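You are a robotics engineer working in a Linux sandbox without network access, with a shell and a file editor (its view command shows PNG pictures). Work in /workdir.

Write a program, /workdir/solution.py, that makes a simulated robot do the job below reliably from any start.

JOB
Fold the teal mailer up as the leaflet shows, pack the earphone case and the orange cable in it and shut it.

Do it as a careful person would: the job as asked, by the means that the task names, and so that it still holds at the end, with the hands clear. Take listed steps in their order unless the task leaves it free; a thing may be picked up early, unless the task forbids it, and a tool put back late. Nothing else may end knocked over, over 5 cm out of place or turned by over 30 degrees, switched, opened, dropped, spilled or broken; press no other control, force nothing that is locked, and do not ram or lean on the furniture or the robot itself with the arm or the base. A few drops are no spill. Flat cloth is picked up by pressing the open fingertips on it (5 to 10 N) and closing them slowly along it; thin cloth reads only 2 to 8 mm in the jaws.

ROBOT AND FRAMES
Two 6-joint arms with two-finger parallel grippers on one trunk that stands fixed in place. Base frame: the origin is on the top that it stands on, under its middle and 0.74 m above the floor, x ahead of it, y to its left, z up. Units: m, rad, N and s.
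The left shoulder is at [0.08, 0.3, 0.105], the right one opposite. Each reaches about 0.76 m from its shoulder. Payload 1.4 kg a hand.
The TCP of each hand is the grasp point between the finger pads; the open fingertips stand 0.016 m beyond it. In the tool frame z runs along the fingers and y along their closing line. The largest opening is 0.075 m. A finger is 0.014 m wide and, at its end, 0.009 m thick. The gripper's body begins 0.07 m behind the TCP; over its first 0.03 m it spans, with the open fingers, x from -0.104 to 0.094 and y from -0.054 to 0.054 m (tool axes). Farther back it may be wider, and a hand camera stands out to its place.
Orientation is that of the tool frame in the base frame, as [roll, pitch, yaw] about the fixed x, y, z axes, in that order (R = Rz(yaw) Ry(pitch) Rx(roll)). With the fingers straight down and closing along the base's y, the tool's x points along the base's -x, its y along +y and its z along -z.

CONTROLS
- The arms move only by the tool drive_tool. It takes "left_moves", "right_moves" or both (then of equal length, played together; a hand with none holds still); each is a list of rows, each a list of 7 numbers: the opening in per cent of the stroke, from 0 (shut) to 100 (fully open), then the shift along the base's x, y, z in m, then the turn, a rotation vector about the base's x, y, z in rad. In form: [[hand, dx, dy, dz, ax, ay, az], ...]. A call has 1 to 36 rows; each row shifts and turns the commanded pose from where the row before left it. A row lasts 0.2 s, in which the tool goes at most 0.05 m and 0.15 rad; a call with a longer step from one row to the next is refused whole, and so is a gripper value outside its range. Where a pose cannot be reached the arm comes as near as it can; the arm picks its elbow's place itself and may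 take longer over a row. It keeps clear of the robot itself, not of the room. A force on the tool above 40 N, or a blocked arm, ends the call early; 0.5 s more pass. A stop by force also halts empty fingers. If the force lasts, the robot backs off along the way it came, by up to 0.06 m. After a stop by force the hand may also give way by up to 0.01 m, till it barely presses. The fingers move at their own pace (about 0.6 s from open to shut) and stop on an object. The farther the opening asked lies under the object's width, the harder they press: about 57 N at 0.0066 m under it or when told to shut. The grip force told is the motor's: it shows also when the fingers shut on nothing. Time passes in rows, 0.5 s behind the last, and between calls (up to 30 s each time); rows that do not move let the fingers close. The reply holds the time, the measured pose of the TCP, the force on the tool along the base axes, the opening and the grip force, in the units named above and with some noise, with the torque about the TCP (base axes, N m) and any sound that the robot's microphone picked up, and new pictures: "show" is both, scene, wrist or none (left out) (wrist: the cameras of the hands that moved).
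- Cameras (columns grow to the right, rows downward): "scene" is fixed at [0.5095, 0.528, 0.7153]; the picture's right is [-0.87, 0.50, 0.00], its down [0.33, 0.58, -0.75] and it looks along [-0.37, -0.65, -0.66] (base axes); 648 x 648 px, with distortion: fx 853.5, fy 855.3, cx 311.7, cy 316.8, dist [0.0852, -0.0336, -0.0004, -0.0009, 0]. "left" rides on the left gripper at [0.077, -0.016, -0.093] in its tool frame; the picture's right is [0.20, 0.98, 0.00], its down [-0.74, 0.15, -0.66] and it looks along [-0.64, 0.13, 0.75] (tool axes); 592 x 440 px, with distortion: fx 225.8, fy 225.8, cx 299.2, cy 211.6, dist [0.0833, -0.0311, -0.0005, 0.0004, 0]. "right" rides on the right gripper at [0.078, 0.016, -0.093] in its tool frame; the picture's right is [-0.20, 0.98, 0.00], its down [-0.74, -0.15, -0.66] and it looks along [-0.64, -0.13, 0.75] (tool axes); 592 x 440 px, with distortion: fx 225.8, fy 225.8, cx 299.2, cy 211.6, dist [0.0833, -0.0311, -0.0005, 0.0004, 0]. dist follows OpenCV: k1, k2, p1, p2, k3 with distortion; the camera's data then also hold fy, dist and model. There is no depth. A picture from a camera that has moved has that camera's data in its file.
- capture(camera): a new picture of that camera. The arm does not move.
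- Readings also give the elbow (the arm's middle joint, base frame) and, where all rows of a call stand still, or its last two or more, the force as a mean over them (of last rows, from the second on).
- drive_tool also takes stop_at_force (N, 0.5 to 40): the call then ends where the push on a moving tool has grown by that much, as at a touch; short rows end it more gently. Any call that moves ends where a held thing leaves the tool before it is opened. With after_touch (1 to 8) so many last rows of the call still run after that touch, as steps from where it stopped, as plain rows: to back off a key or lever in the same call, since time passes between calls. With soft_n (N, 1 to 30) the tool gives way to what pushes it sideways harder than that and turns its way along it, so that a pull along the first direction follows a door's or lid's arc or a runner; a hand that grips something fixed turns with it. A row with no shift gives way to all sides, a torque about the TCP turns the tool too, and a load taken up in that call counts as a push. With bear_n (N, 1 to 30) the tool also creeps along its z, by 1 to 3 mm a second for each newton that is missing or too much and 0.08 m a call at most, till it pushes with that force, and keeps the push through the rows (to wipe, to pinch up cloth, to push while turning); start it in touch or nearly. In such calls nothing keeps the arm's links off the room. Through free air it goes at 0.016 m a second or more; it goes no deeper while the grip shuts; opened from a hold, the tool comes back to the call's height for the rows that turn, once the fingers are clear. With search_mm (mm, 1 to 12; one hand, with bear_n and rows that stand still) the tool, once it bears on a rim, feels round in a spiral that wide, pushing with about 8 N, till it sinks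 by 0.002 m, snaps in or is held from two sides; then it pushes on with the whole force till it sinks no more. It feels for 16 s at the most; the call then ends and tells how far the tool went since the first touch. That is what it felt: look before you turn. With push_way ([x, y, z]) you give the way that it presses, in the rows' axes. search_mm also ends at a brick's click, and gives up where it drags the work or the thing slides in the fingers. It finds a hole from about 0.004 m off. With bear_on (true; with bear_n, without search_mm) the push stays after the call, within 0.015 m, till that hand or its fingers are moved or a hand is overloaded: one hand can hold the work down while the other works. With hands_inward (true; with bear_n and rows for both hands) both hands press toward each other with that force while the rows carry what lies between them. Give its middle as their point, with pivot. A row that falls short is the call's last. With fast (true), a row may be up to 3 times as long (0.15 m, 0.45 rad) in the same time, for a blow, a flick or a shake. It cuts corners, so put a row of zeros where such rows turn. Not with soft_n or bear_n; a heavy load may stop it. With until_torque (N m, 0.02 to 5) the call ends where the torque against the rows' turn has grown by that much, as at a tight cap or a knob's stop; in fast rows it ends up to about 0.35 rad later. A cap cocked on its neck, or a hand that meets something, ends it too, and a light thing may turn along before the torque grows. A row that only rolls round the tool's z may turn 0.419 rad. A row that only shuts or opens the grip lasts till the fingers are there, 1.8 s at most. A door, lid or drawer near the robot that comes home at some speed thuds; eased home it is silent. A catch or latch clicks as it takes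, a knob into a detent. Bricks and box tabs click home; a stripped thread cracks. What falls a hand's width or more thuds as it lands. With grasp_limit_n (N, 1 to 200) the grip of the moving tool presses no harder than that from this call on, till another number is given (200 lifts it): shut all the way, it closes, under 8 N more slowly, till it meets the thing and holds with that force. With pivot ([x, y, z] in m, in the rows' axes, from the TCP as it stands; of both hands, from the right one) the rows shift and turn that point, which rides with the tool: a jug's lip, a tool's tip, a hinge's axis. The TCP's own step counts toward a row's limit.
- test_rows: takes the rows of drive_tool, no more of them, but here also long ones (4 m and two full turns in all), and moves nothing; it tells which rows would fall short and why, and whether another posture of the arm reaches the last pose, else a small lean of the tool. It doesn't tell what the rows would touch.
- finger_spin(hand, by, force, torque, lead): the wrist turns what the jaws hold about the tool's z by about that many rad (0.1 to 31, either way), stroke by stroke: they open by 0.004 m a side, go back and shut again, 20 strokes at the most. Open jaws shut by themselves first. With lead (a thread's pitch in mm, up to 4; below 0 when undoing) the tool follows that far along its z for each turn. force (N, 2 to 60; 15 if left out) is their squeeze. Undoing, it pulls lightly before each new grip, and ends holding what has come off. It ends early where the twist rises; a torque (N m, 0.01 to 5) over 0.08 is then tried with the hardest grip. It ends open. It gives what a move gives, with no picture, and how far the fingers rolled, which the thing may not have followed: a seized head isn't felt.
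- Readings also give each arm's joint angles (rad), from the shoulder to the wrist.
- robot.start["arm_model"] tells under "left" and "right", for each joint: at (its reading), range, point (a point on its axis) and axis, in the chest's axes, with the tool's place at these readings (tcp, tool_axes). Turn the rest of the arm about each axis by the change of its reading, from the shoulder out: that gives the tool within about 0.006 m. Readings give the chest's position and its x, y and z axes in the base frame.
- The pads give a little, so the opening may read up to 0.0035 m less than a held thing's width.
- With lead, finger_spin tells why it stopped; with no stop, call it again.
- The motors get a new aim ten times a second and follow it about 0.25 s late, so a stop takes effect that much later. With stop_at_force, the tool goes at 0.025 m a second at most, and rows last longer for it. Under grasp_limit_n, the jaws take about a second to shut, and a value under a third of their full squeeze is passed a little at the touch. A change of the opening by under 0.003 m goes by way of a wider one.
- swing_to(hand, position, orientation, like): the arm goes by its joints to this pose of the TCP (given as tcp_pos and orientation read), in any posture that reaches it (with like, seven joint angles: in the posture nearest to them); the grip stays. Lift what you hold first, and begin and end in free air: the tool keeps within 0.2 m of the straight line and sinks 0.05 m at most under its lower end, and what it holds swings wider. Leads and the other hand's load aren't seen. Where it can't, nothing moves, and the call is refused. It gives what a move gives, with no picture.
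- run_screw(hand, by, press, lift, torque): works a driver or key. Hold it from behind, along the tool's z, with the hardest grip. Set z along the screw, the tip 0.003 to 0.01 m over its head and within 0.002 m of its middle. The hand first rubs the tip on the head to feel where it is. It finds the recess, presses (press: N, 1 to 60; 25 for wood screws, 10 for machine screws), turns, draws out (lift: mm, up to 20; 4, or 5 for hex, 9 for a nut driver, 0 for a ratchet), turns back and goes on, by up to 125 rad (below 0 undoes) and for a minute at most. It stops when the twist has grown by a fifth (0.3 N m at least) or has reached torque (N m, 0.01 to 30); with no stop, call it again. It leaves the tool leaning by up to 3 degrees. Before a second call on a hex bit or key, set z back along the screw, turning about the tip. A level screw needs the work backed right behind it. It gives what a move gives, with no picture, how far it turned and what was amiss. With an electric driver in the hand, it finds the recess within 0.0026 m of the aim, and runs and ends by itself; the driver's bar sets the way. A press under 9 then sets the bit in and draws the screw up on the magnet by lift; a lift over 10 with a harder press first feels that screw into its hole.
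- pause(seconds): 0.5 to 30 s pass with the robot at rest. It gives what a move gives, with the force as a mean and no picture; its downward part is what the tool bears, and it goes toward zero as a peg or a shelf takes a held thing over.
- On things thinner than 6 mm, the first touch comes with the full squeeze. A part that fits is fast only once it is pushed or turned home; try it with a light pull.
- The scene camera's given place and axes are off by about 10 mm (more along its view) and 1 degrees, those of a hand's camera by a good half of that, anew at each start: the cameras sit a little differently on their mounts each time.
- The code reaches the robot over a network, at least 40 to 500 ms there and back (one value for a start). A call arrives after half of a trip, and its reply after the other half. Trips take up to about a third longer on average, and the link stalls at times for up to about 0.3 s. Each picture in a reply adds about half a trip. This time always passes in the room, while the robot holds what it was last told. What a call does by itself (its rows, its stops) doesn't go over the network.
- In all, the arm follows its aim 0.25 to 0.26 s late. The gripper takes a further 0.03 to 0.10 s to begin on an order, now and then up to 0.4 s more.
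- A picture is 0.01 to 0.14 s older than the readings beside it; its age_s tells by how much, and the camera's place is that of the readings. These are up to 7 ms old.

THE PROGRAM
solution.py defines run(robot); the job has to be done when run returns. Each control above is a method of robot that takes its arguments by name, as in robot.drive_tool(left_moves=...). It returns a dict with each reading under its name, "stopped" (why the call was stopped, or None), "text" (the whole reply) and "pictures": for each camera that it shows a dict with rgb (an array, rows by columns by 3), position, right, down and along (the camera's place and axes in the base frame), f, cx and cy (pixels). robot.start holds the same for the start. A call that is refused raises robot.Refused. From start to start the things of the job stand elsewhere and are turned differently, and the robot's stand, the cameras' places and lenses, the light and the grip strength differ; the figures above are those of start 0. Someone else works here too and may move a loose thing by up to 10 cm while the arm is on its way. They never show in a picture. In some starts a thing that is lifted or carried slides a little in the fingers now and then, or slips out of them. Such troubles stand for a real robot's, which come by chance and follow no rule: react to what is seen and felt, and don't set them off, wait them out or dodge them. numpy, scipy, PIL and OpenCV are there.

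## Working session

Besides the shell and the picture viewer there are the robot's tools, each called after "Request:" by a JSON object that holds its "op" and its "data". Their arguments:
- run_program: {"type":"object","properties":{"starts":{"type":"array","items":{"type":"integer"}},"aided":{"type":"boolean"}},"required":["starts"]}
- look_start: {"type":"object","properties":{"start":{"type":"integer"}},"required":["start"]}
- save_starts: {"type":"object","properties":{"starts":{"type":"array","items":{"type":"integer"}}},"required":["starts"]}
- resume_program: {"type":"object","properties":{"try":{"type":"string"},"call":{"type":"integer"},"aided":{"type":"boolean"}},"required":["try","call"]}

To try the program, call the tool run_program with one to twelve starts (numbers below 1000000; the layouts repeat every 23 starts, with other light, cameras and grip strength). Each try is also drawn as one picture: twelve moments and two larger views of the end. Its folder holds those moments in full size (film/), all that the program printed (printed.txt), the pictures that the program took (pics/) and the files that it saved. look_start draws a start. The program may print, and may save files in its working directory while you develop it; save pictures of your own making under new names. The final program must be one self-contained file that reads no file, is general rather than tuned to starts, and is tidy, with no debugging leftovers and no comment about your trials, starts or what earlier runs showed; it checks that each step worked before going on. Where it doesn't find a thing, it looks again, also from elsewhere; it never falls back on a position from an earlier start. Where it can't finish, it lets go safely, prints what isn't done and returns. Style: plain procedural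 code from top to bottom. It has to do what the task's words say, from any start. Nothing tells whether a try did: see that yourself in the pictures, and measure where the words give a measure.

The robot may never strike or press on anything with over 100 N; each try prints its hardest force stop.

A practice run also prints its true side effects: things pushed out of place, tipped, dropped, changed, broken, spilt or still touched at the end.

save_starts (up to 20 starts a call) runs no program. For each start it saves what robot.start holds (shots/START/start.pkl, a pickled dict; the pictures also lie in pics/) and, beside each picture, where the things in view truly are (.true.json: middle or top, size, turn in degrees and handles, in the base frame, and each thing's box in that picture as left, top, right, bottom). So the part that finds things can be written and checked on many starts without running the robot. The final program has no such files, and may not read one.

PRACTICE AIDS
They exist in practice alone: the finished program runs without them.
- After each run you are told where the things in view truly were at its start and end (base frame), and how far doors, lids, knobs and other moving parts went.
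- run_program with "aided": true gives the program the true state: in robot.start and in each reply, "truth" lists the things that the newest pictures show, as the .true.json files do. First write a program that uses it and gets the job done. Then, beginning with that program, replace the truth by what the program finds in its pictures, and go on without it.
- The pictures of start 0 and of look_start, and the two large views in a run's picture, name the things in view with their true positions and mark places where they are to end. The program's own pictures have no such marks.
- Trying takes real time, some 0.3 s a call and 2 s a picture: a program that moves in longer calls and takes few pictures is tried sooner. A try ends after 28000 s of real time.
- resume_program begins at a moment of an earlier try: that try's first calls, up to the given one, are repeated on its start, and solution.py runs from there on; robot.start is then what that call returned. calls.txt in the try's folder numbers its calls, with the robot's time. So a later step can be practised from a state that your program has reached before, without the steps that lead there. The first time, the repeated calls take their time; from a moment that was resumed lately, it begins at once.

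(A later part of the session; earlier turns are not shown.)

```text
truly, parts that move: teal mailer left front ear turns from 90 (shut) to 0 (open) degrees: -0 at the start, -37 to 155.1 on the way, 89.8 at the end; teal mailer left inner wall turns from 90 (shut) to 0 (open) degrees: 0 at the start, 0 to 0.4 on the way, 0 at the end; teal mailer left wall top turns from 90 (shut) to 0 (open) degrees: 0 at the start, 0 to 0.8 on the way, 0.1 at the end; teal mailer left outer wall turns from 90 (shut) to 0 (open) degrees: -0 at the start, -0 to 9.3 on the way, 0.2 at the end; teal mailer front wall turns from 90 (shut) to 0 (open) degrees: 0 at the start, -2 to 150.6 on the way, 89.7 at the end; teal mailer left back ear turns from 90 (shut) to 0 (open) degrees: 0 at the start, -63.7 to 172 on the way, 101.2 at the end; teal mailer right front ear turns from 90 (shut) to 0 (open) degrees: -0 at the start, -43.3 to 147.2 on the way, 86.9 at the end; teal mailer right inner wall turns from 90 (shut) to 0 (open) degrees: 0 at the start, 0 to 131.9 on the way, 78.1 at the end

start 31: the program ran to its end; ended at 907 s after 408 calls; force stops 0; side effects: none; picture: runs/088_start31/film.png
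truly, at the start (base frame, m): teal mailer middle [0.185, -0.133, 0.002], turned 81.0 degrees; earphone case middle [0.196, 0.221, 0.01], turned 85.0 degrees; teal mailer inside top [0.181, -0.132, 0.003], turned 81.0 degrees; orange cable middle [0.142, -0.425, 0.009], turned -155.0 degrees; yellow cloth middle [0.181, -0.615, 0.006]; blue towel middle [-0.093, -0.617, 0.01]; teal mailer left inner wall middle [0.155, -0.325, 0.002], turned to 0.0 degrees (shut 90.0, open 0.0); teal mailer left wall top middle [0.16, -0.291, 0.002], turned to 0.0 degrees (shut 90.0, open 0.0); teal mailer right inner wall middle [0.216, 0.059, 0.002], turned to 0.0 degrees (shut 90.0, open 0.0); teal mailer right wall top middle [0.211, 0.025, 0.002], turned to 0.0 degrees (shut 90.0, open 0.0); teal mailer left outer wall middle [0.166, -0.256, 0.002], turned to -0.0 degrees (shut 90.0, open 0.0); teal mailer left back ear middle [0.082, -0.233, 0.002], turned to 0.0 degrees (shut 90.0, open 0.0); teal mailer right front ear middle [0.289, -0.033, 0.002], turned to -0.0 degrees (shut 90.0, open 0.0); teal mailer right outer wall middle [0.205, -0.01, 0.002], turned to -0.0 degrees (shut 90.0, open 0.0); teal mailer left front ear middle [0.253, -0.26, 0.002], turned to -0.0 degrees (shut 90.0, open 0.0); teal mailer left lid wing middle [-0.004, -0.209, 0.002], turned to 0.0 degrees (shut 90.0, open 0.0)
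truly, at the end (base frame, m): teal mailer middle [0.295, -0.011, 0.002], turned 95.0 degrees; earphone case middle [0.234, 0.294, 0.01], turned 95.0 degrees; teal mailer inside top [0.291, -0.011, 0.003], turned 95.0 degrees; teal mailer left lid wing middle [0.243, -0.121, 0.12], turned to 9.4 degrees (shut 90.0, open 0.0); teal mailer left inner wall middle [0.313, -0.204, 0.002], turned to -0.0 degrees (shut 90.0, open 0.0); teal mailer right wall top middle [0.282, 0.122, 0.054], turned to 27.8 degrees (shut 90.0, open 0.0); teal mailer left wall top middle [0.31, -0.17, 0.002], turned to 0.1 degrees (shut 90.0, open 0.0); teal mailer right lid wing middle [0.219, 0.088, 0.119], turned to -1.2 degrees (shut 90.0, open 0.0); teal mailer right inner wall middle [0.285, 0.095, 0.069], turned to 78.8 degrees (shut 90.0, open 0.0); teal mailer left outer wall middle [0.306, -0.135, 0.002], turned to 0.3 degrees (shut 90.0, open 0.0); teal mailer left back ear middle [0.269, -0.099, 0.033], turned to 101.3 degrees (shut 90.0, open 0.0); teal mailer right outer wall middle [0.284, 0.102, 0.026], turned to 50.7 degrees (shut 90.0, open 0.0); teal mailer left front ear middle [0.337, -0.097, 0.033], turned to 89.3 degrees (shut 90.0, open 0.0); teal mailer right front ear middle [0.319, 0.084, 0.033], turned to 86.0 degrees (shut 90.0, open 0.0); teal mailer right back ear middle [0.253, 0.075, 0.033], turned to 90.7 degrees (shut 90.0, open 0.0); teal mailer lid middle [0.23, -0.017, 0.119], turned to -0.9 degrees (shut 90.0, open 0.0)
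truly, parts that move: teal mailer left inner wall turns from 90 (shut) to 0 (open) degrees: 0 at the start, -0.1 to 0.2 on the way, -0 at the end; teal mailer left wall top turns from 90 (shut) to 0 (open) degrees: 0 at the start, 0 to 0.4 on the way, 0.1 at the end; teal mailer right inner wall turns from 90 (shut) to 0 (open) degrees: 0 at the start, 0 to 128.2 on the way, 78.8 at the end; teal mailer right wall top turns from 90 (shut) to 0 (open) degrees: 0 at the start, -9.1 to 76.9 on the way, 27.8 at the end; teal mailer left outer wall turns from 90 (shut) to 0 (open) degrees: -0 at the start, -0 to 8.9 on the way, 0.3 at the end; teal mailer left back ear turns from 90 (shut) to 0 (open) degrees: 0 at the start, -70 to 172 on the way, 101.3 at the end; teal mailer right front ear turns from 90 (shut) to 0 (open) degrees: -0 at the start, -41.9 to 145.5 on the way, 86 at the end; teal mailer right outer wall turns from 90 (shut) to 0 (open) degrees: -0 at the start, -0.1 to 91 on the way, 50.7 at the end

start 33: the program ran to its end; ended at 714 s after 384 calls; force stops 0; side effects: none; picture: runs/088_start33/film.png
truly, at the start (base frame, m): teal mailer middle [0.232, -0.033, 0.002], turned 95.0 degrees; earphone case middle [0.114, 0.174, 0.01], turned 78.0 degrees; teal mailer inside top [0.228, -0.034, 0.003], turned 95.0 degrees; orange cable middle [0.206, -0.419, 0.009], turned -145.0 degrees; yellow cloth middle [0.181, -0.615, 0.006]; teal mailer right front ear middle [0.308, 0.089, 0.002], turned to -0.0 degrees (shut 90.0, open 0.0); teal mailer right inner wall middle [0.215, 0.16, 0.002], turned to 0.0 degrees (shut 90.0, open 0.0); teal mailer right wall top middle [0.218, 0.126, 0.002], turned to 0.0 degrees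 (shut 90.0, open 0.0); teal mailer right outer wall middle [0.221, 0.091, 0.002], turned to -0.0 degrees (shut 90.0, open 0.0); teal mailer left inner wall middle [0.248, -0.227, 0.002], turned to 0.0 degrees (shut 90.0, open 0.0); blue towel middle [-0.093, -0.617, 0.01]; teal mailer left wall top middle [0.245, -0.193, 0.002], turned to 0.0 degrees (shut 90.0, open 0.0); teal mailer front wall middle [0.319, -0.026, 0.002], turned to 0.0 degrees (shut 90.0, open 0.0); teal mailer right back ear middle [0.135, 0.074, 0.002], turned to 0.0 degrees (shut 90.0, open 0.0); teal mailer left outer wall middle [0.242, -0.158, 0.002], turned to -0.0 degrees (shut 90.0, open 0.0); teal mailer left back ear middle [0.155, -0.155, 0.002], turned to 0.0 degrees (shut 90.0, open 0.0)
truly, at the end (base frame, m): teal mailer middle [0.301, -0.011, 0.002], turned 104.0 degrees; earphone case middle [0.225, 0.298, 0.01], turned 102.0 degrees; teal mailer inside top [0.297, -0.012, 0.003], turned 104.0 degrees; orange cable middle [0.206, -0.419, 0.009], turned -145.0 degrees; teal mailer left lid wing middle [0.269, -0.127, 0.12], turned to 11.5 degrees (shut 90.0, open 0.0); teal mailer left inner wall middle [0.349, -0.198, 0.002], turned to 0.2 degrees (shut 90.0, open 0.0); teal mailer right wall top middle [0.266, 0.124, 0.05], turned to 25.0 degrees (shut 90.0, open 0.0); teal mailer left wall top middle [0.341, -0.165, 0.002], turned to 0.4 degrees (shut 90.0, open 0.0); teal mailer right inner wall middle [0.273, 0.099, 0.068], turned to 80.5 degrees (shut 90.0, open 0.0); teal mailer right lid wing middle [0.211, 0.075, 0.12], turned to -1.2 degrees (shut 90.0, open 0.0); teal mailer left back ear middle [0.289, -0.101, 0.033], turned to 101.1 degrees (shut 90.0, open 0.0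); teal mailer left outer wall middle [0.332, -0.132, 0.002], turned to 0.2 degrees (shut 90.0, open 0.0); teal mailer right outer wall middle [0.272, 0.101, 0.024], turned to 45.2 degrees (shut 90.0, open 0.0); teal mailer right front ear middle [0.309, 0.084, 0.032], turned to 90.9 degrees (shut 90.0, open 0.0); teal mailer left front ear middle [0.354, -0.089, 0.032], turned to 90.7 degrees (shut 90.0, open 0.0); teal mailer tuck flap middle [0.233, -0.028, 0.202], turned to -0.0 degrees (shut 90.0, open 0.0)
truly, parts that move: teal mailer right front ear turns from 90 (shut) to 0 (open) degrees: -0 at the start, -41.6 to 153.9 on the way, 90.9 at the end; teal mailer right inner wall turns from 90 (shut) to 0 (open) degrees: 0 at the start, 0 to 131.2 on the way, 80.5 at the end; teal mailer right wall top turns from 90 (shut) to 0 (open) degrees: 0 at the start, -18.1 to 76.6 on the way, 25 at the end; teal mailer right outer wall turns from 90 (shut) to 0 (open) degrees: -0 at the start, -0.1 to 91.3 on the way, 45.2 at the end; teal mailer left inner wall turns from 90 (shut) to 0 (open) degrees: 0 at the start, -0.1 to 0.5 on the way, 0.2 at the end; teal mailer left wall top turns from 90 (shut) to 0 (open) degrees: 0 at the start, 0 to 0.8 on the way, 0.4 at the end; teal mailer front wall turns from 90 (shut) to 0 (open) degrees: 0 at the start, -2 to 150.2 on the way, 89 at the end; teal mailer right back ear turns from 90 (shut) to 0 (open) degrees: 0 at the start, -66.5 to 172 on the way, 98 at the end

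start 34: the program ran to its end; ended at 922 s after 426 calls; force stops 0; side effects: none; picture: runs/088_start34/film.png
truly, at the start (base frame, m): teal mailer middle [0.231, -0.186, 0.002], turned 55.0 degrees; earphone case middle [0.147, 0.177, 0.01], turned 77.0 degrees; teal mailer inside top [0.228, -0.184, 0.003], turned 55.0 degrees; orange cable middle [0.149, -0.448, 0.009], turned -159.0 degrees; teal mailer front wall middle [0.303, -0.236, 0.002], turned to 0.0 degrees (shut 90.0, open 0.0); teal mailer right front ear middle [0.368, -0.141, 0.002], turned to -0.0 degrees (shut 90.0, open 0.0); teal mailer left front ear middle [0.237, -0.33, 0.002], turned to -0.0 degrees (shut 90.0, open 0.0); teal mailer right outer wall middle [0.302, -0.083, 0.002], turned to -0.0 degrees (shut 90.0, open 0.0); teal mailer left outer wall middle [0.16, -0.289, 0.002], turned to -0.0 degrees (shut 90.0, open 0.0); teal mailer right wall top middle [0.322, -0.055, 0.002], turned to 0.0 degrees (shut 90.0, open 0.0); teal mailer left wall top middle [0.14, -0.318, 0.002], turned to 0.0 degrees (shut 90.0, open 0.0); teal mailer right inner wall middle [0.342, -0.026, 0.002], turned to 0.0 degrees (shut 90.0, open 0.0); teal mailer left inner wall middle [0.121, -0.346, 0.002], turned to 0.0 degrees (shut 90.0, open 0.0); teal mailer back wall middle [0.159, -0.136, 0.002], turned to -0.0 degrees (shut 90.0, open 0.0); teal mailer right back ear middle [0.225, -0.042, 0.002], turned to 0.0 degrees (shut 90.0, open 0.0); teal mailer left back ear middle [0.094, -0.231, 0.002], turned to 0.0 degrees (shut 90.0, open 0.0)
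truly, at the end (base frame, m): teal mailer middle [0.296, -0.015, 0.002], turned 96.0 degrees; earphone case middle [0.25, 0.287, 0.01], turned 98.0 degrees; teal mailer inside top [0.292, -0.016, 0.003], turned 96.0 degrees; orange cable middle [0.149, -0.448, 0.009], turned -159.0 degrees; teal mailer left lid wing middle [0.248, -0.126, 0.12], turned to 9.7 degrees (shut 90.0, open 0.0); teal mailer left inner wall middle [0.317, -0.208, 0.003], turned to 0.3 degrees (shut 90.0, open 0.0); teal mailer right wall top middle [0.282, 0.119, 0.053], turned to 26.7 degrees (shut 90.0, open 0.0); teal mailer left wall top middle [0.313, -0.174, 0.002], turned to 0.3 degrees (shut 90.0, open 0.0); teal mailer right lid wing middle [0.224, 0.083, 0.12], turned to 6.3 degrees (shut 90.0, open 0.0); teal mailer right inner wall middle [0.285, 0.091, 0.067], turned to 82.7 degrees (shut 90.0, open 0.0); teal mailer left outer wall middle [0.309, -0.139, 0.002], turned to 0.4 degrees (shut 90.0, open 0.0); teal mailer right outer wall middle [0.284, 0.098, 0.026], turned to 50.0 degrees (shut 90.0, open 0.0); teal mailer left back ear middle [0.273, -0.103, 0.032], turned to 101.2 degrees (shut 90.0, open 0.0); teal mailer left front ear middle [0.339, -0.1, 0.034], turned to 91.9 degrees (shut 90.0, open 0.0); teal mailer right front ear middle [0.32, 0.077, 0.034], turned to 91.1 degrees (shut 90.0, open 0.0); teal mailer right back ear middle [0.255, 0.071, 0.032], turned to 89.5 degrees (shut 90.0, open 0.0)
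truly, parts that move: teal mailer front wall turns from 90 (shut) to 0 (open) degrees: 0 at the start, -2.1 to 150.7 on the way, 85.6 at the end; teal mailer right front ear turns from 90 (shut) to 0 (open) degrees: -0 at the start, -43.5 to 154 on the way, 91.1 at the end; teal mailer left front ear turns from 90 (shut) to 0 (open) degrees: -0 at the start, -37.2 to 158.1 on the way, 91.9 at the end; teal mailer right outer wall turns from 90 (shut) to 0 (open) degrees: -0 at the start, -0.1 to 91.3 on the way, 50 at the end; teal mailer left outer wall turns from 90 (shut) to 0 (open) degrees: -0 at the start, -0 to 9 on the way, 0.4 at the end; teal mailer right wall top turns from 90 (shut) to 0 (open) degrees: 0 at the start, -19 to 77.9 on the way, 26.7 at the end; teal mailer left wall top turns from 90 (shut) to 0 (open) degrees: 0 at the start, 0 to 0.7 on the way, 0.3 at the end; teal mailer right inner wall turns from 90 (shut) to 0 (open) degrees: 0 at the start, 0 to 141.5 on the way, 82.7 at the end

start 36: the program ran to its end; ended at 848 s after 390 calls; force stops 0; side effects: none; picture: runs/088_start36/film.png
truly, at the start (base frame, m): teal mailer middle [0.227, -0.117, 0.002], turned 98.0 degrees; earphone case middle [0.14, 0.186, 0.01], turned 88.0 degrees; teal mailer inside top [0.223, -0.118, 0.003], turned 98.0 degrees; orange cable middle [0.196, -0.425, 0.009], turned -176.0 degrees; yellow cloth middle [0.181, -0.615, 0.006]; blue towel middle [-0.093, -0.617, 0.01]; teal mailer right inner wall middle [0.201, 0.075, 0.002], turned to 0.0 degrees (shut 90.0, open 0.0); teal mailer right front ear middle [0.297, 0.008, 0.002], turned to -0.0 degrees (shut 90.0, open 0.0); teal mailer right wall top middle [0.205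, 0.041, 0.002], turned to 0.0 degrees (shut 90.0, open 0.0); teal mailer left inner wall middle [0.254, -0.31, 0.002], turned to 0.0 degrees (shut 90.0, open 0.0); teal mailer right outer wall middle [0.21, 0.006, 0.002], turned to -0.0 degrees (shut 90.0, open 0.0); teal mailer left wall top middle [0.249, -0.276, 0.002], turned to 0.0 degrees (shut 90.0, open 0.0); teal mailer left back ear middle [0.157, -0.243, 0.002], turned to 0.0 degrees (shut 90.0, open 0.0); teal mailer left outer wall middle [0.245, -0.241, 0.002], turned to -0.0 degrees (shut 90.0, open 0.0); teal mailer left lid wing middle [0.069, -0.246, 0.002], turned to 0.0 degrees (shut 90.0, open 0.0); teal mailer front wall middle [0.314, -0.105, 0.002], turned to 0.0 degrees (shut 90.0, open 0.0)
truly, at the end (base frame, m): teal mailer middle [0.278, -0.015, 0.002], turned 96.0 degrees; earphone case middle [0.221, 0.295, 0.01], turned 100.0 degrees; teal mailer inside top [0.274, -0.015, 0.003], turned 96.0 degrees; orange cable middle [0.196, -0.425, 0.009], turned -176.0 degrees; teal mailer left lid wing middle [0.23, -0.125, 0.12], turned to 13.0 degrees (shut 90.0, open 0.0); teal mailer left inner wall middle [0.299, -0.208, 0.002], turned to -0.1 degrees (shut 90.0, open 0.0); teal mailer left wall top middle [0.295, -0.174, 0.002], turned to 0.1 degrees (shut 90.0, open 0.0); teal mailer right wall top middle [0.264, 0.119, 0.053], turned to 26.8 degrees (shut 90.0, open 0.0); teal mailer right lid wing middle [0.203, 0.083, 0.12], turned to 2.3 degrees (shut 90.0, open 0.0); teal mailer right inner wall middle [0.267, 0.091, 0.068], turned to 81.9 degrees (shut 90.0, open 0.0); teal mailer left outer wall middle [0.292, -0.139, 0.002], turned to 0.3 degrees (shut 90.0, open 0.0); teal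 mailer left back ear middle [0.254, -0.103, 0.033], turned to 101.2 degrees (shut 90.0, open 0.0); teal mailer right outer wall middle [0.266, 0.098, 0.026], turned to 50.2 degrees (shut 90.0, open 0.0); teal mailer left front ear middle [0.321, -0.102, 0.033], turned to 87.5 degrees (shut 90.0, open 0.0); teal mailer right front ear middle [0.302, 0.078, 0.033], turned to 89.9 degrees (shut 90.0, open 0.0); teal mailer right back ear middle [0.236, 0.071, 0.033], turned to 90.2 degrees (shut 90.0, open 0.0)
truly, parts that move: teal mailer right inner wall turns from 90 (shut) to 0 (open) degrees: 0 at the start, 0 to 142.1 on the way, 81.9 at the end; teal mailer right front ear turns from 90 (shut) to 0 (open) degrees: -0 at the start, -44.1 to 152.5 on the way, 89.9 at the end; teal mailer right wall top turns from 90 (shut) to 0 (open) degrees: 0 at the start, -11.1 to 77.2 on the way, 26.8 at the end; teal mailer left inner wall turns from 90 (shut) to 0 (open) degrees: 0 at the start, -0.1 to 0 on the way, -0.1 at the end; teal mailer right outer wall turns from 90 (shut) to 0 (open) degrees: -0 at the start, -0.1 to 90.7 on the way, 50.2 at the end; teal mailer left wall top turns from 90 (shut) to 0 (open) degrees: 0 at the start, 0 to 0.3 on the way, 0.1 at the end; teal mailer left back ear turns from 90 (shut) to 0 (open) degrees: 0 at the start, -70.1 to 172 on the way, 101.2 at the end; teal mailer left outer wall turns from 90 (shut) to 0 (open) degrees: -0 at the start, -0 to 9.5 on the way, 0.3 at the end

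start 37: the program ran to its end; ended at 828 s after 399 calls; force stops 1, the hardest at 40 N; side effects: none; picture: runs/088_start37/film.png
truly, at the start (base frame, m): teal mailer middle [0.239, -0.132, 0.002], turned 124.0 degrees; earphone case middle [0.205, 0.201, 0.01], turned 113.0 degrees; teal mailer inside top [0.236, -0.134, 0.003], turned 124.0 degrees; orange cable middle [0.211, -0.439, 0.009], turned -172.0 degrees; yellow cloth middle [0.181, -0.615, 0.006]; blue towel middle [-0.093, -0.617, 0.01]; teal mailer left lid wing middle [0.154, -0.317, 0.002], turned to 0.0 degrees (shut 90.0, open 0.0); teal mailer left back ear middle [0.232, -0.276, 0.002], turned to 0.0 degrees (shut 90.0, open 0.0); teal mailer right inner wall middle [0.13, 0.029, 0.002], turned to 0.0 degrees (shut 90.0, open 0.0); teal mailer left inner wall middle [0.348, -0.292, 0.002], turned to -0.0 degrees (shut 90.0, open 0.0); teal mailer front wall middle [0.311, -0.082, 0.002], turned to 0.0 degrees (shut 90.0, open 0.0); teal mailer tuck flap middle [0.027, -0.277, 0.002], turned to -0.0 degrees (shut 90.0, open 0.0); teal mailer right outer wall middle [0.169, -0.028, 0.002], turned to -0.0 degrees (shut 90.0, open 0.0); teal mailer left wall top middle [0.329, -0.264, 0.002], turned to -0.0 degrees (shut 90.0, open 0.0); teal mailer lid middle [0.095, -0.23, 0.002], turned to -0.0 degrees (shut 90.0, open 0.0); teal mailer left outer wall middle [0.309, -0.235, 0.002], turned to -0.0 degrees (shut 90.0, open 0.0)
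truly, at the end (base frame, m): teal mailer middle [0.297, -0.015, 0.002], turned 94.0 degrees; earphone case middle [0.242, 0.294, 0.01], turned 100.0 degrees; teal mailer inside top [0.293, -0.016, 0.003], turned 94.0 degrees; orange cable middle [0.211, -0.439, 0.009], turned -172.0 degrees; teal mailer left lid wing middle [0.244, -0.125, 0.12], turned to 9.1 degrees (shut 90.0, open 0.0); teal mailer left inner wall middle [0.312, -0.209, 0.002], turned to 0.2 degrees (shut 90.0, open 0.0); teal mailer right wall top middle [0.287, 0.121, 0.051], turned to 26.6 degrees (shut 90.0, open 0.0); teal mailer left wall top middle [0.309, -0.175, 0.002], turned to 0.3 degrees (shut 90.0, open 0.0); teal mailer right lid wing middle [0.226, 0.085, 0.12], turned to 3.5 degrees (shut 90.0, open 0.0); teal mailer right inner wall middle [0.289, 0.094, 0.067], turned to 82.4 degrees (shut 90.0, open 0.0); teal mailer left outer wall middle [0.307, -0.14, 0.002], turned to 0.3 degrees (shut 90.0, open 0.0); teal mailer left back ear middle [0.27, -0.103, 0.033], turned to 99.8 degrees (shut 90.0, open 0.0); teal mailer right outer wall middle [0.289, 0.099, 0.025], turned to 47.2 degrees (shut 90.0, open 0.0); teal mailer left front ear middle [0.337, -0.103, 0.033], turned to 87.6 degrees (shut 90.0, open 0.0); teal mailer right back ear middle [0.257, 0.072, 0.033], turned to 89.9 degrees (shut 90.0, open 0.0); teal mailer right front ear middle [0.324, 0.077, 0.033], turned to 89.2 degrees (shut 90.0, open 0.0)
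truly, parts that move: teal mailer left lid wing turns from 90 (shut) to 0 (open) degrees: 0 at the start, 0 to 29.5 on the way, 9.1 at the end; teal mailer left back ear turns from 90 (shut) to 0 (open) degrees: 0 at the start, -71.2 to 169.5 on the way, 99.8 at the end; teal mailer right inner wall turns from 90 (shut) to 0 (open) degrees: 0 at the start, 0 to 138 on the way, 82.4 at the end; teal mailer left inner wall turns from 90 (shut) to 0 (open) degrees: -0 at the start, -0 to 0.7 on the way, 0.2 at the end; teal mailer front wall turns from 90 (shut) to 0 (open) degrees: 0 at the start, -1.9 to 151.9 on the way, 86.4 at the end; teal mailer tuck flap turns from 90 (shut) to 0 (open) degrees: -0 at the start, -0 to -0 on the way, -0 at the end; teal mailer right outer wall turns from 90 (shut) to 0 (open) degrees: -0 at the start, -0.1 to 90.7 on the way, 47.2 at the end; teal mailer left wall top turns from 90 (shut) to 0 (open) degrees: -0 at the start, -0 to 1 on the way, 0.3 at the end

start 41: the program ran to its end; ended at 162 s after 116 calls; force stops 0; side effects: none; picture: runs/088_start41/film.png
truly, at the start (base frame, m): teal mailer middle [0.192, -0.151, 0.002], turned 69.0 degrees; earphone case middle [0.161, 0.177, 0.01], turned 73.0 degrees; teal mailer inside top [0.188, -0.15, 0.003], turned 69.0 degrees; orange cable middle [0.213, -0.431, 0.009], turned -179.0 degrees; yellow cloth middle [0.181, -0.615, 0.006]; teal mailer left inner wall middle [0.123, -0.333, 0.002], turned to 0.0 degrees (shut 90.0, open 0.0); teal mailer left wall top middle [0.135, -0.301, 0.002], turned to 0.0 degrees (shut 90.0, open 0.0); teal mailer left front ear middle [0.232, -0.29, 0.002], turned to -0.0 degrees (shut 90.0, open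 0.0); teal mailer left outer wall middle [0.148, -0.268, 0.002], turned to -0.0 degrees (shut 90.0, open 0.0); blue towel middle [-0.093, -0.617, 0.01]; teal mailer right inner wall middle [0.261, 0.03, 0.002], turned to 0.0 degrees (shut 90.0, open 0.0); teal mailer left back ear middle [0.07, -0.228, 0.002], turned to 0.0 degrees (shut 90.0, open 0.0); teal mailer right wall top middle [0.249, -0.002, 0.002], turned to 0.0 degrees (shut 90.0, open 0.0); teal mailer front wall middle [0.274, -0.183, 0.002], turned to 0.0 degrees (shut 90.0, open 0.0); teal mailer right outer wall middle [0.237, -0.035, 0.002], turned to -0.0 degrees (shut 90.0, open 0.0); teal mailer right front ear middle [0.314, -0.075, 0.002], turned to -0.0 degrees (shut 90.0, open 0.0)
truly, at the end (base frame, m): teal mailer middle [0.192, -0.151, 0.002], turned 69.0 degrees; earphone case middle [0.234, 0.291, 0.01], turned 100.0 degrees; teal mailer inside top [0.188, -0.15, 0.003], turned 69.0 degrees; orange cable middle [0.213, -0.431, 0.009], turned -179.0 degrees; teal mailer left front ear middle [0.232, -0.29, 0.002], turned to -0.0 degrees (shut 90.0, open 0.0); teal mailer front wall middle [0.274, -0.183, 0.002], turned to 0.0 degrees (shut 90.0, open 0.0); teal mailer left outer wall middle [0.148, -0.268, 0.002], turned to -0.0 degrees (shut 90.0, open 0.0); teal mailer left wall top middle [0.135, -0.301, 0.002], turned to 0.0 degrees (shut 90.0, open 0.0); teal mailer left inner wall middle [0.123, -0.333, 0.002], turned to 0.0 degrees (shut 90.0, open 0.0); teal mailer left back ear middle [0.07, -0.228, 0.002], turned to 0.0 degrees (shut 90.0, open 0.0); teal mailer right front ear middle [0.314, -0.075, 0.002], turned to -0.0 degrees (shut 90.0, open 0.0); teal mailer back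 wall middle [0.11, -0.12, 0.002], turned to -0.0 degrees (shut 90.0, open 0.0); teal mailer right outer wall middle [0.237, -0.035, 0.002], turned to -0.0 degrees (shut 90.0, open 0.0); teal mailer right inner wall middle [0.261, 0.03, 0.002], turned to 0.0 degrees (shut 90.0, open 0.0); teal mailer right wall top middle [0.249, -0.002, 0.002], turned to 0.0 degrees (shut 90.0, open 0.0); teal mailer left lid wing middle [-0.009, -0.188, 0.002], turned to 0.0 degrees (shut 90.0, open 0.0)
truly, parts that move: teal mailer left inner wall turns from 90 (shut) to 0 (open) degrees: 0 at the start, 0 to 0 on the way, 0 at the end; teal mailer left wall top turns from 90 (shut) to 0 (open) degrees: 0 at the start, 0 to 0 on the way, 0 at the end; teal mailer left front ear turns from 90 (shut) to 0 (open) degrees: -0 at the start, -0 to -0 on the way, -0 at the end; teal mailer left outer wall turns from 90 (shut) to 0 (open) degrees: -0 at the start, -0 to -0 on the way, -0 at the end; teal mailer right inner wall turns from 90 (shut) to 0 (open) degrees: 0 at the start, 0 to 0 on the way, 0 at the end; teal mailer left back ear turns from 90 (shut) to 0 (open) degrees: 0 at the start, 0 to 0 on the way, 0 at the end; teal mailer right wall top turns from 90 (shut) to 0 (open) degrees: 0 at the start, 0 to 0 on the way, 0 at the end; teal mailer front wall turns from 90 (shut) to 0 (open) degrees: 0 at the start, 0 to 0 on the way, 0 at the end

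start 42: the program ran to its end; ended at 426 s after 199 calls; force stops 0; side effects: none; picture: runs/088_start42/film.png
truly, at the start (base frame, m): teal mailer middle [0.257, -0.153, 0.002], turned 69.0 degrees; earphone case middle [0.131, 0.174, 0.01], turned 73.0 degrees; teal mailer inside top [0.253, -0.152, 0.003], turned 69.0 degrees; orange cable middle [0.136, -0.447, 0.009], turned -179.0 degrees; teal mailer left front ear middle [0.298, -0.292, 0.002], turned to -0.0 degrees (shut 90.0, open 0.0); teal mailer front wall middle [0.339, -0.184, 0.002], turned to 0.0 degrees (shut 90.0, open 0.0); teal mailer left outer wall middle [0.213, -0.27, 0.002], turned to -0.0 degrees (shut 90.0, open 0.0); teal mailer left wall top middle [0.201, -0.303, 0.002], turned to 0.0 degrees (shut 90.0, open 0.0); teal mailer left inner wall middle [0.189, -0.335, 0.002], turned to 0.0 degrees (shut 90.0, open 0.0); teal mailer right front ear middle [0.379, -0.076, 0.002], turned to -0.0 degrees (shut 90.0, open 0.0); teal mailer right inner wall middle [0.325, 0.028, 0.002], turned to 0.0 degrees (shut 90.0, open 0.0); teal mailer left back ear middle [0.135, -0.23, 0.002], turned to 0.0 degrees (shut 90.0, open 0.0); teal mailer right outer wall middle [0.301, -0.036, 0.002], turned to -0.0 degrees (shut 90.0, open 0.0); teal mailer back wall middle [0.174, -0.122, 0.002], turned to -0.0 degrees (shut 90.0, open 0.0); teal mailer right wall top middle [0.313, -0.004, 0.002], turned to 0.0 degrees (shut 90.0, open 0.0); teal mailer right back ear middle [0.216, -0.015, 0.002], turned to 0.0 degrees (shut 90.0, open 0.0)
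truly, at the end (base frame, m): teal mailer middle [0.33, 0.041, 0.002], turned 91.0 degrees; teal mailer inside top [0.326, 0.041, 0.003], turned 91.0 degrees; orange cable middle [0.136, -0.447, 0.009], turned -179.0 degrees; teal mailer right inner wall middle [0.327, 0.235, 0.002], turned to 0.1 degrees (shut 90.0, open 0.0); teal mailer right wall top middle [0.327, 0.201, 0.002], turned to 0.5 degrees (shut 90.0, open 0.0); teal mailer left inner wall middle [0.333, -0.153, 0.002], turned to 0.1 degrees (shut 90.0, open 0.0); teal mailer right back ear middle [0.241, 0.155, 0.002], turned to 1.3 degrees (shut 90.0, open 0.0); teal mailer right outer wall middle [0.328, 0.166, 0.002], turned to -0.0 degrees (shut 90.0, open 0.0); teal mailer left wall top middle [0.332, -0.119, 0.002], turned to -0.1 degrees (shut 90.0, open 0.0); teal mailer right lid wing middle [0.153, 0.143, 0.002], turned to 0.3 degrees (shut 90.0, open 0.0); teal mailer left outer wall middle [0.332, -0.084, 0.002], turned to 0.0 degrees (shut 90.0, open 0.0); teal mailer right front ear middle [0.415, 0.157, 0.0], turned to -1.0 degrees (shut 90.0, open 0.0); teal mailer left back ear middle [0.245, -0.075, 0.002], turned to 0.5 degrees (shut 90.0, open 0.0); teal mailer left front ear middle [0.418, -0.073, 0.0], turned to -1.0 degrees (shut 90.0, open 0.0); teal mailer left lid wing middle [0.157, -0.063, 0.015], turned to 34.6 degrees (shut 90.0, open 0.0); teal mailer back wall middle [0.242, 0.04, 0.002], turned to -0.0 degrees (shut 90.0, open 0.0)
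truly, parts that move: teal mailer left front ear turns from 90 (shut) to 0 (open) degrees: -0 at the start, -6.3 to -0 on the way, -1 at the end; teal mailer front wall turns from 90 (shut) to 0 (open) degrees: 0 at the start, -5.7 to 0 on the way, -1.5 at the end; teal mailer left outer wall turns from 90 (shut) to 0 (open) degrees: -0 at the start, -0.1 to 0.3 on the way, 0 at the end; teal mailer left wall top turns from 90 (shut) to 0 (open) degrees: 0 at the start, -0.1 to 0 on the way, -0.1 at the end; teal mailer left inner wall turns from 90 (shut) to 0 (open) degrees: 0 at the start, 0 to 0.2 on the way, 0.1 at the end; teal mailer right front ear turns from 90 (shut) to 0 (open) degrees: -0 at the start, -5.8 to -0 on the way, -1 at the end; teal mailer right inner wall turns from 90 (shut) to 0 (open) degrees: 0 at the start, 0 to 0.1 on the way, 0.1 at the end; teal mailer left back ear turns from 90 (shut) to 0 (open) degrees: 0 at the start, 0 to 2.9 on the way, 0.5 at the end

start 44: the program ran to its end; ended at 862 s after 407 calls; force stops 0; side effects: none; picture: runs/088_start44/film.png
truly, at the start (base frame, m): teal mailer middle [0.245, -0.119, 0.002], turned 109.0 degrees; earphone case middle [0.174, 0.173, 0.01], turned 111.0 degrees; teal mailer inside top [0.242, -0.121, 0.003], turned 109.0 degrees; orange cable middle [0.136, -0.423, 0.009], turned 153.0 degrees; yellow cloth middle [0.181, -0.615, 0.006]; blue towel middle [-0.093, -0.617, 0.01]; teal mailer left lid wing middle [0.116, -0.277, 0.002], turned to 0.0 degrees (shut 90.0, open 0.0); teal mailer left back ear middle [0.202, -0.257, 0.002], turned to 0.0 degrees (shut 90.0, open 0.0); teal mailer left inner wall middle [0.31, -0.302, 0.002], turned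 to 0.0 degrees (shut 90.0, open 0.0); teal mailer tuck flap middle [0.003, -0.205, 0.002], turned to -0.0 degrees (shut 90.0, open 0.0); teal mailer left wall top middle [0.299, -0.27, 0.002], turned to 0.0 degrees (shut 90.0, open 0.0); teal mailer lid middle [0.081, -0.177, 0.002], turned to -0.0 degrees (shut 90.0, open 0.0); teal mailer front wall middle [0.328, -0.09, 0.002], turned to 0.0 degrees (shut 90.0, open 0.0); teal mailer left outer wall middle [0.287, -0.237, 0.002], turned to -0.0 degrees (shut 90.0, open 0.0); teal mailer back wall middle [0.162, -0.149, 0.002], turned to -0.0 degrees (shut 90.0, open 0.0); teal mailer right back ear middle [0.125, -0.04, 0.002], turned to 0.0 degrees (shut 90.0, open 0.0)
truly, at the end (base frame, m): teal mailer middle [0.284, -0.013, 0.002], turned 95.0 degrees; earphone case middle [0.243, 0.288, 0.01], turned 100.0 degrees; teal mailer inside top [0.28, -0.014, 0.003], turned 95.0 degrees; orange cable middle [0.136, -0.423, 0.009], turned 153.0 degrees; teal mailer left lid wing middle [0.232, -0.123, 0.12], turned to 14.1 degrees (shut 90.0, open 0.0); teal mailer left inner wall middle [0.301, -0.207, 0.002], turned to -0.0 degrees (shut 90.0, open 0.0); teal mailer right wall top middle [0.272, 0.123, 0.052], turned to 26.4 degrees (shut 90.0, open 0.0); teal mailer left wall top middle [0.298, -0.173, 0.002], turned to 0.1 degrees (shut 90.0, open 0.0); teal mailer right lid wing middle [0.211, 0.086, 0.12], turned to 6.6 degrees (shut 90.0, open 0.0); teal mailer right inner wall middle [0.275, 0.095, 0.066], turned to 84.0 degrees (shut 90.0, open 0.0); teal mailer left outer wall middle [0.295, -0.138, 0.002], turned to 0.4 degrees (shut 90.0, open 0.0); teal mailer right outer wall middle [0.274, 0.101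, 0.025], turned to 47.6 degrees (shut 90.0, open 0.0); teal mailer left back ear middle [0.257, -0.101, 0.033], turned to 101.3 degrees (shut 90.0, open 0.0); teal mailer left front ear middle [0.325, -0.102, 0.033], turned to 86.8 degrees (shut 90.0, open 0.0); teal mailer right front ear middle [0.31, 0.079, 0.033], turned to 89.8 degrees (shut 90.0, open 0.0); teal mailer right back ear middle [0.243, 0.073, 0.033], turned to 91.4 degrees (shut 90.0, open 0.0)
truly, parts that move: teal mailer left lid wing turns from 90 (shut) to 0 (open) degrees: 0 at the start, 0 to 38.1 on the way, 14.1 at the end; teal mailer left back ear turns from 90 (shut) to 0 (open) degrees: 0 at the start, -70.8 to 172 on the way, 101.3 at the end; teal mailer left inner wall turns from 90 (shut) to 0 (open) degrees: 0 at the start, -0.1 to 0.3 on the way, -0 at the end; teal mailer tuck flap turns from 90 (shut) to 0 (open) degrees: -0 at the start, -0 to -0 on the way, -0 at the end; teal mailer left wall top turns from 90 (shut) to 0 (open) degrees: 0 at the start, -0.1 to 0.6 on the way, 0.1 at the end; teal mailer lid turns from 90 (shut) to 0 (open) degrees: -0 at the start, -16.8 to 16.7 on the way, -2.3 at the end; teal mailer front wall turns from 90 (shut) to 0 (open) degrees: 0 at the start, -1.8 to 149.8 on the way, 85.9 at the end; teal mailer left outer wall turns from 90 (shut) to 0 (open) degrees: -0 at the start, -0 to 9.4 on the way, 0.4 at the end

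start 45: the program ran to its end; ended at 758 s after 412 calls; force stops 0; side effects: none; picture: runs/088_start45/film.png
truly, at the start (base frame, m): teal mailer middle [0.205, -0.06, 0.002], turned 91.0 degrees; earphone case middle [0.115, 0.187, 0.01], turned 81.0 degrees; teal mailer inside top [0.201, -0.06, 0.003], turned 91.0 degrees; orange cable middle [0.161, -0.43, 0.009], turned 148.0 degrees; yellow cloth middle [0.181, -0.615, 0.006]; blue towel middle [-0.093, -0.617, 0.01]; teal mailer right inner wall middle [0.201, 0.134, 0.002], turned to 0.0 degrees (shut 90.0, open 0.0); teal mailer front wall middle [0.292, -0.058, 0.002], turned to 0.0 degrees (shut 90.0, open 0.0); teal mailer left inner wall middle [0.209, -0.254, 0.002], turned to 0.0 degrees (shut 90.0, open 0.0)
truly, at the end (base frame, m): teal mailer middle [0.293, 0.0, 0.002], turned 103.0 degrees; earphone case middle [0.234, 0.293, 0.01], turned 100.0 degrees; teal mailer inside top [0.289, -0.001, 0.003], turned 103.0 degrees; orange cable middle [0.161, -0.43, 0.009], turned 148.0 degrees; teal mailer left lid wing middle [0.256, -0.116, 0.12], turned to 9.2 degrees (shut 90.0, open 0.0); teal mailer right wall top middle [0.262, 0.136, 0.049], turned to 24.5 degrees (shut 90.0, open 0.0); teal mailer left inner wall middle [0.337, -0.189, 0.002], turned to 0.2 degrees (shut 90.0, open 0.0); teal mailer right inner wall middle [0.268, 0.111, 0.067], turned to 81.2 degrees (shut 90.0, open 0.0); teal mailer right lid wing middle [0.204, 0.087, 0.119], turned to -1.3 degrees (shut 90.0, open 0.0); teal mailer left wall top middle [0.33, -0.156, 0.002], turned to 0.4 degrees (shut 90.0, open 0.0); teal mailer right outer wall middle [0.267, 0.113, 0.024], turned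 to 44.1 degrees (shut 90.0, open 0.0); teal mailer left back ear middle [0.279, -0.09, 0.033], turned to 101.2 degrees (shut 90.0, open 0.0); teal mailer right front ear middle [0.305, 0.098, 0.033], turned to 84.2 degrees (shut 90.0, open 0.0); teal mailer left outer wall middle [0.322, -0.122, 0.002], turned to 0.3 degrees (shut 90.0, open 0.0); teal mailer left front ear middle [0.346, -0.08, 0.033], turned to 90.3 degrees (shut 90.0, open 0.0); teal mailer tuck flap middle [0.22, -0.017, 0.201], turned to -0.0 degrees (shut 90.0, open 0.0)
truly, parts that move: teal mailer right inner wall turns from 90 (shut) to 0 (open) degrees: 0 at the start, 0 to 133 on the way, 81.2 at the end; teal mailer front wall turns from 90 (shut) to 0 (open) degrees: 0 at the start, -1.9 to 150.3 on the way, 87 at the end; teal mailer left inner wall turns from 90 (shut) to 0 (open) degrees: 0 at the start, 0 to 0.2 on the way, 0.2 at the end; teal mailer left wall top turns from 90 (shut) to 0 (open) degrees: 0 at the start, 0 to 0.5 on the way, 0.4 at the end; teal mailer left outer wall turns from 90 (shut) to 0 (open) degrees: -0 at the start, -0 to 9.3 on the way, 0.3 at the end; teal mailer left front ear turns from 90 (shut) to 0 (open) degrees: -0 at the start, -36.1 to 155 on the way, 90.3 at the end; teal mailer left back ear turns from 90 (shut) to 0 (open) degrees: 0 at the start, -71.6 to 172 on the way, 101.2 at the end; teal mailer left lid wing turns from 90 (shut) to 0 (open) degrees: 0 at the start, 0 to 29.8 on the way, 9.2 at the end
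```

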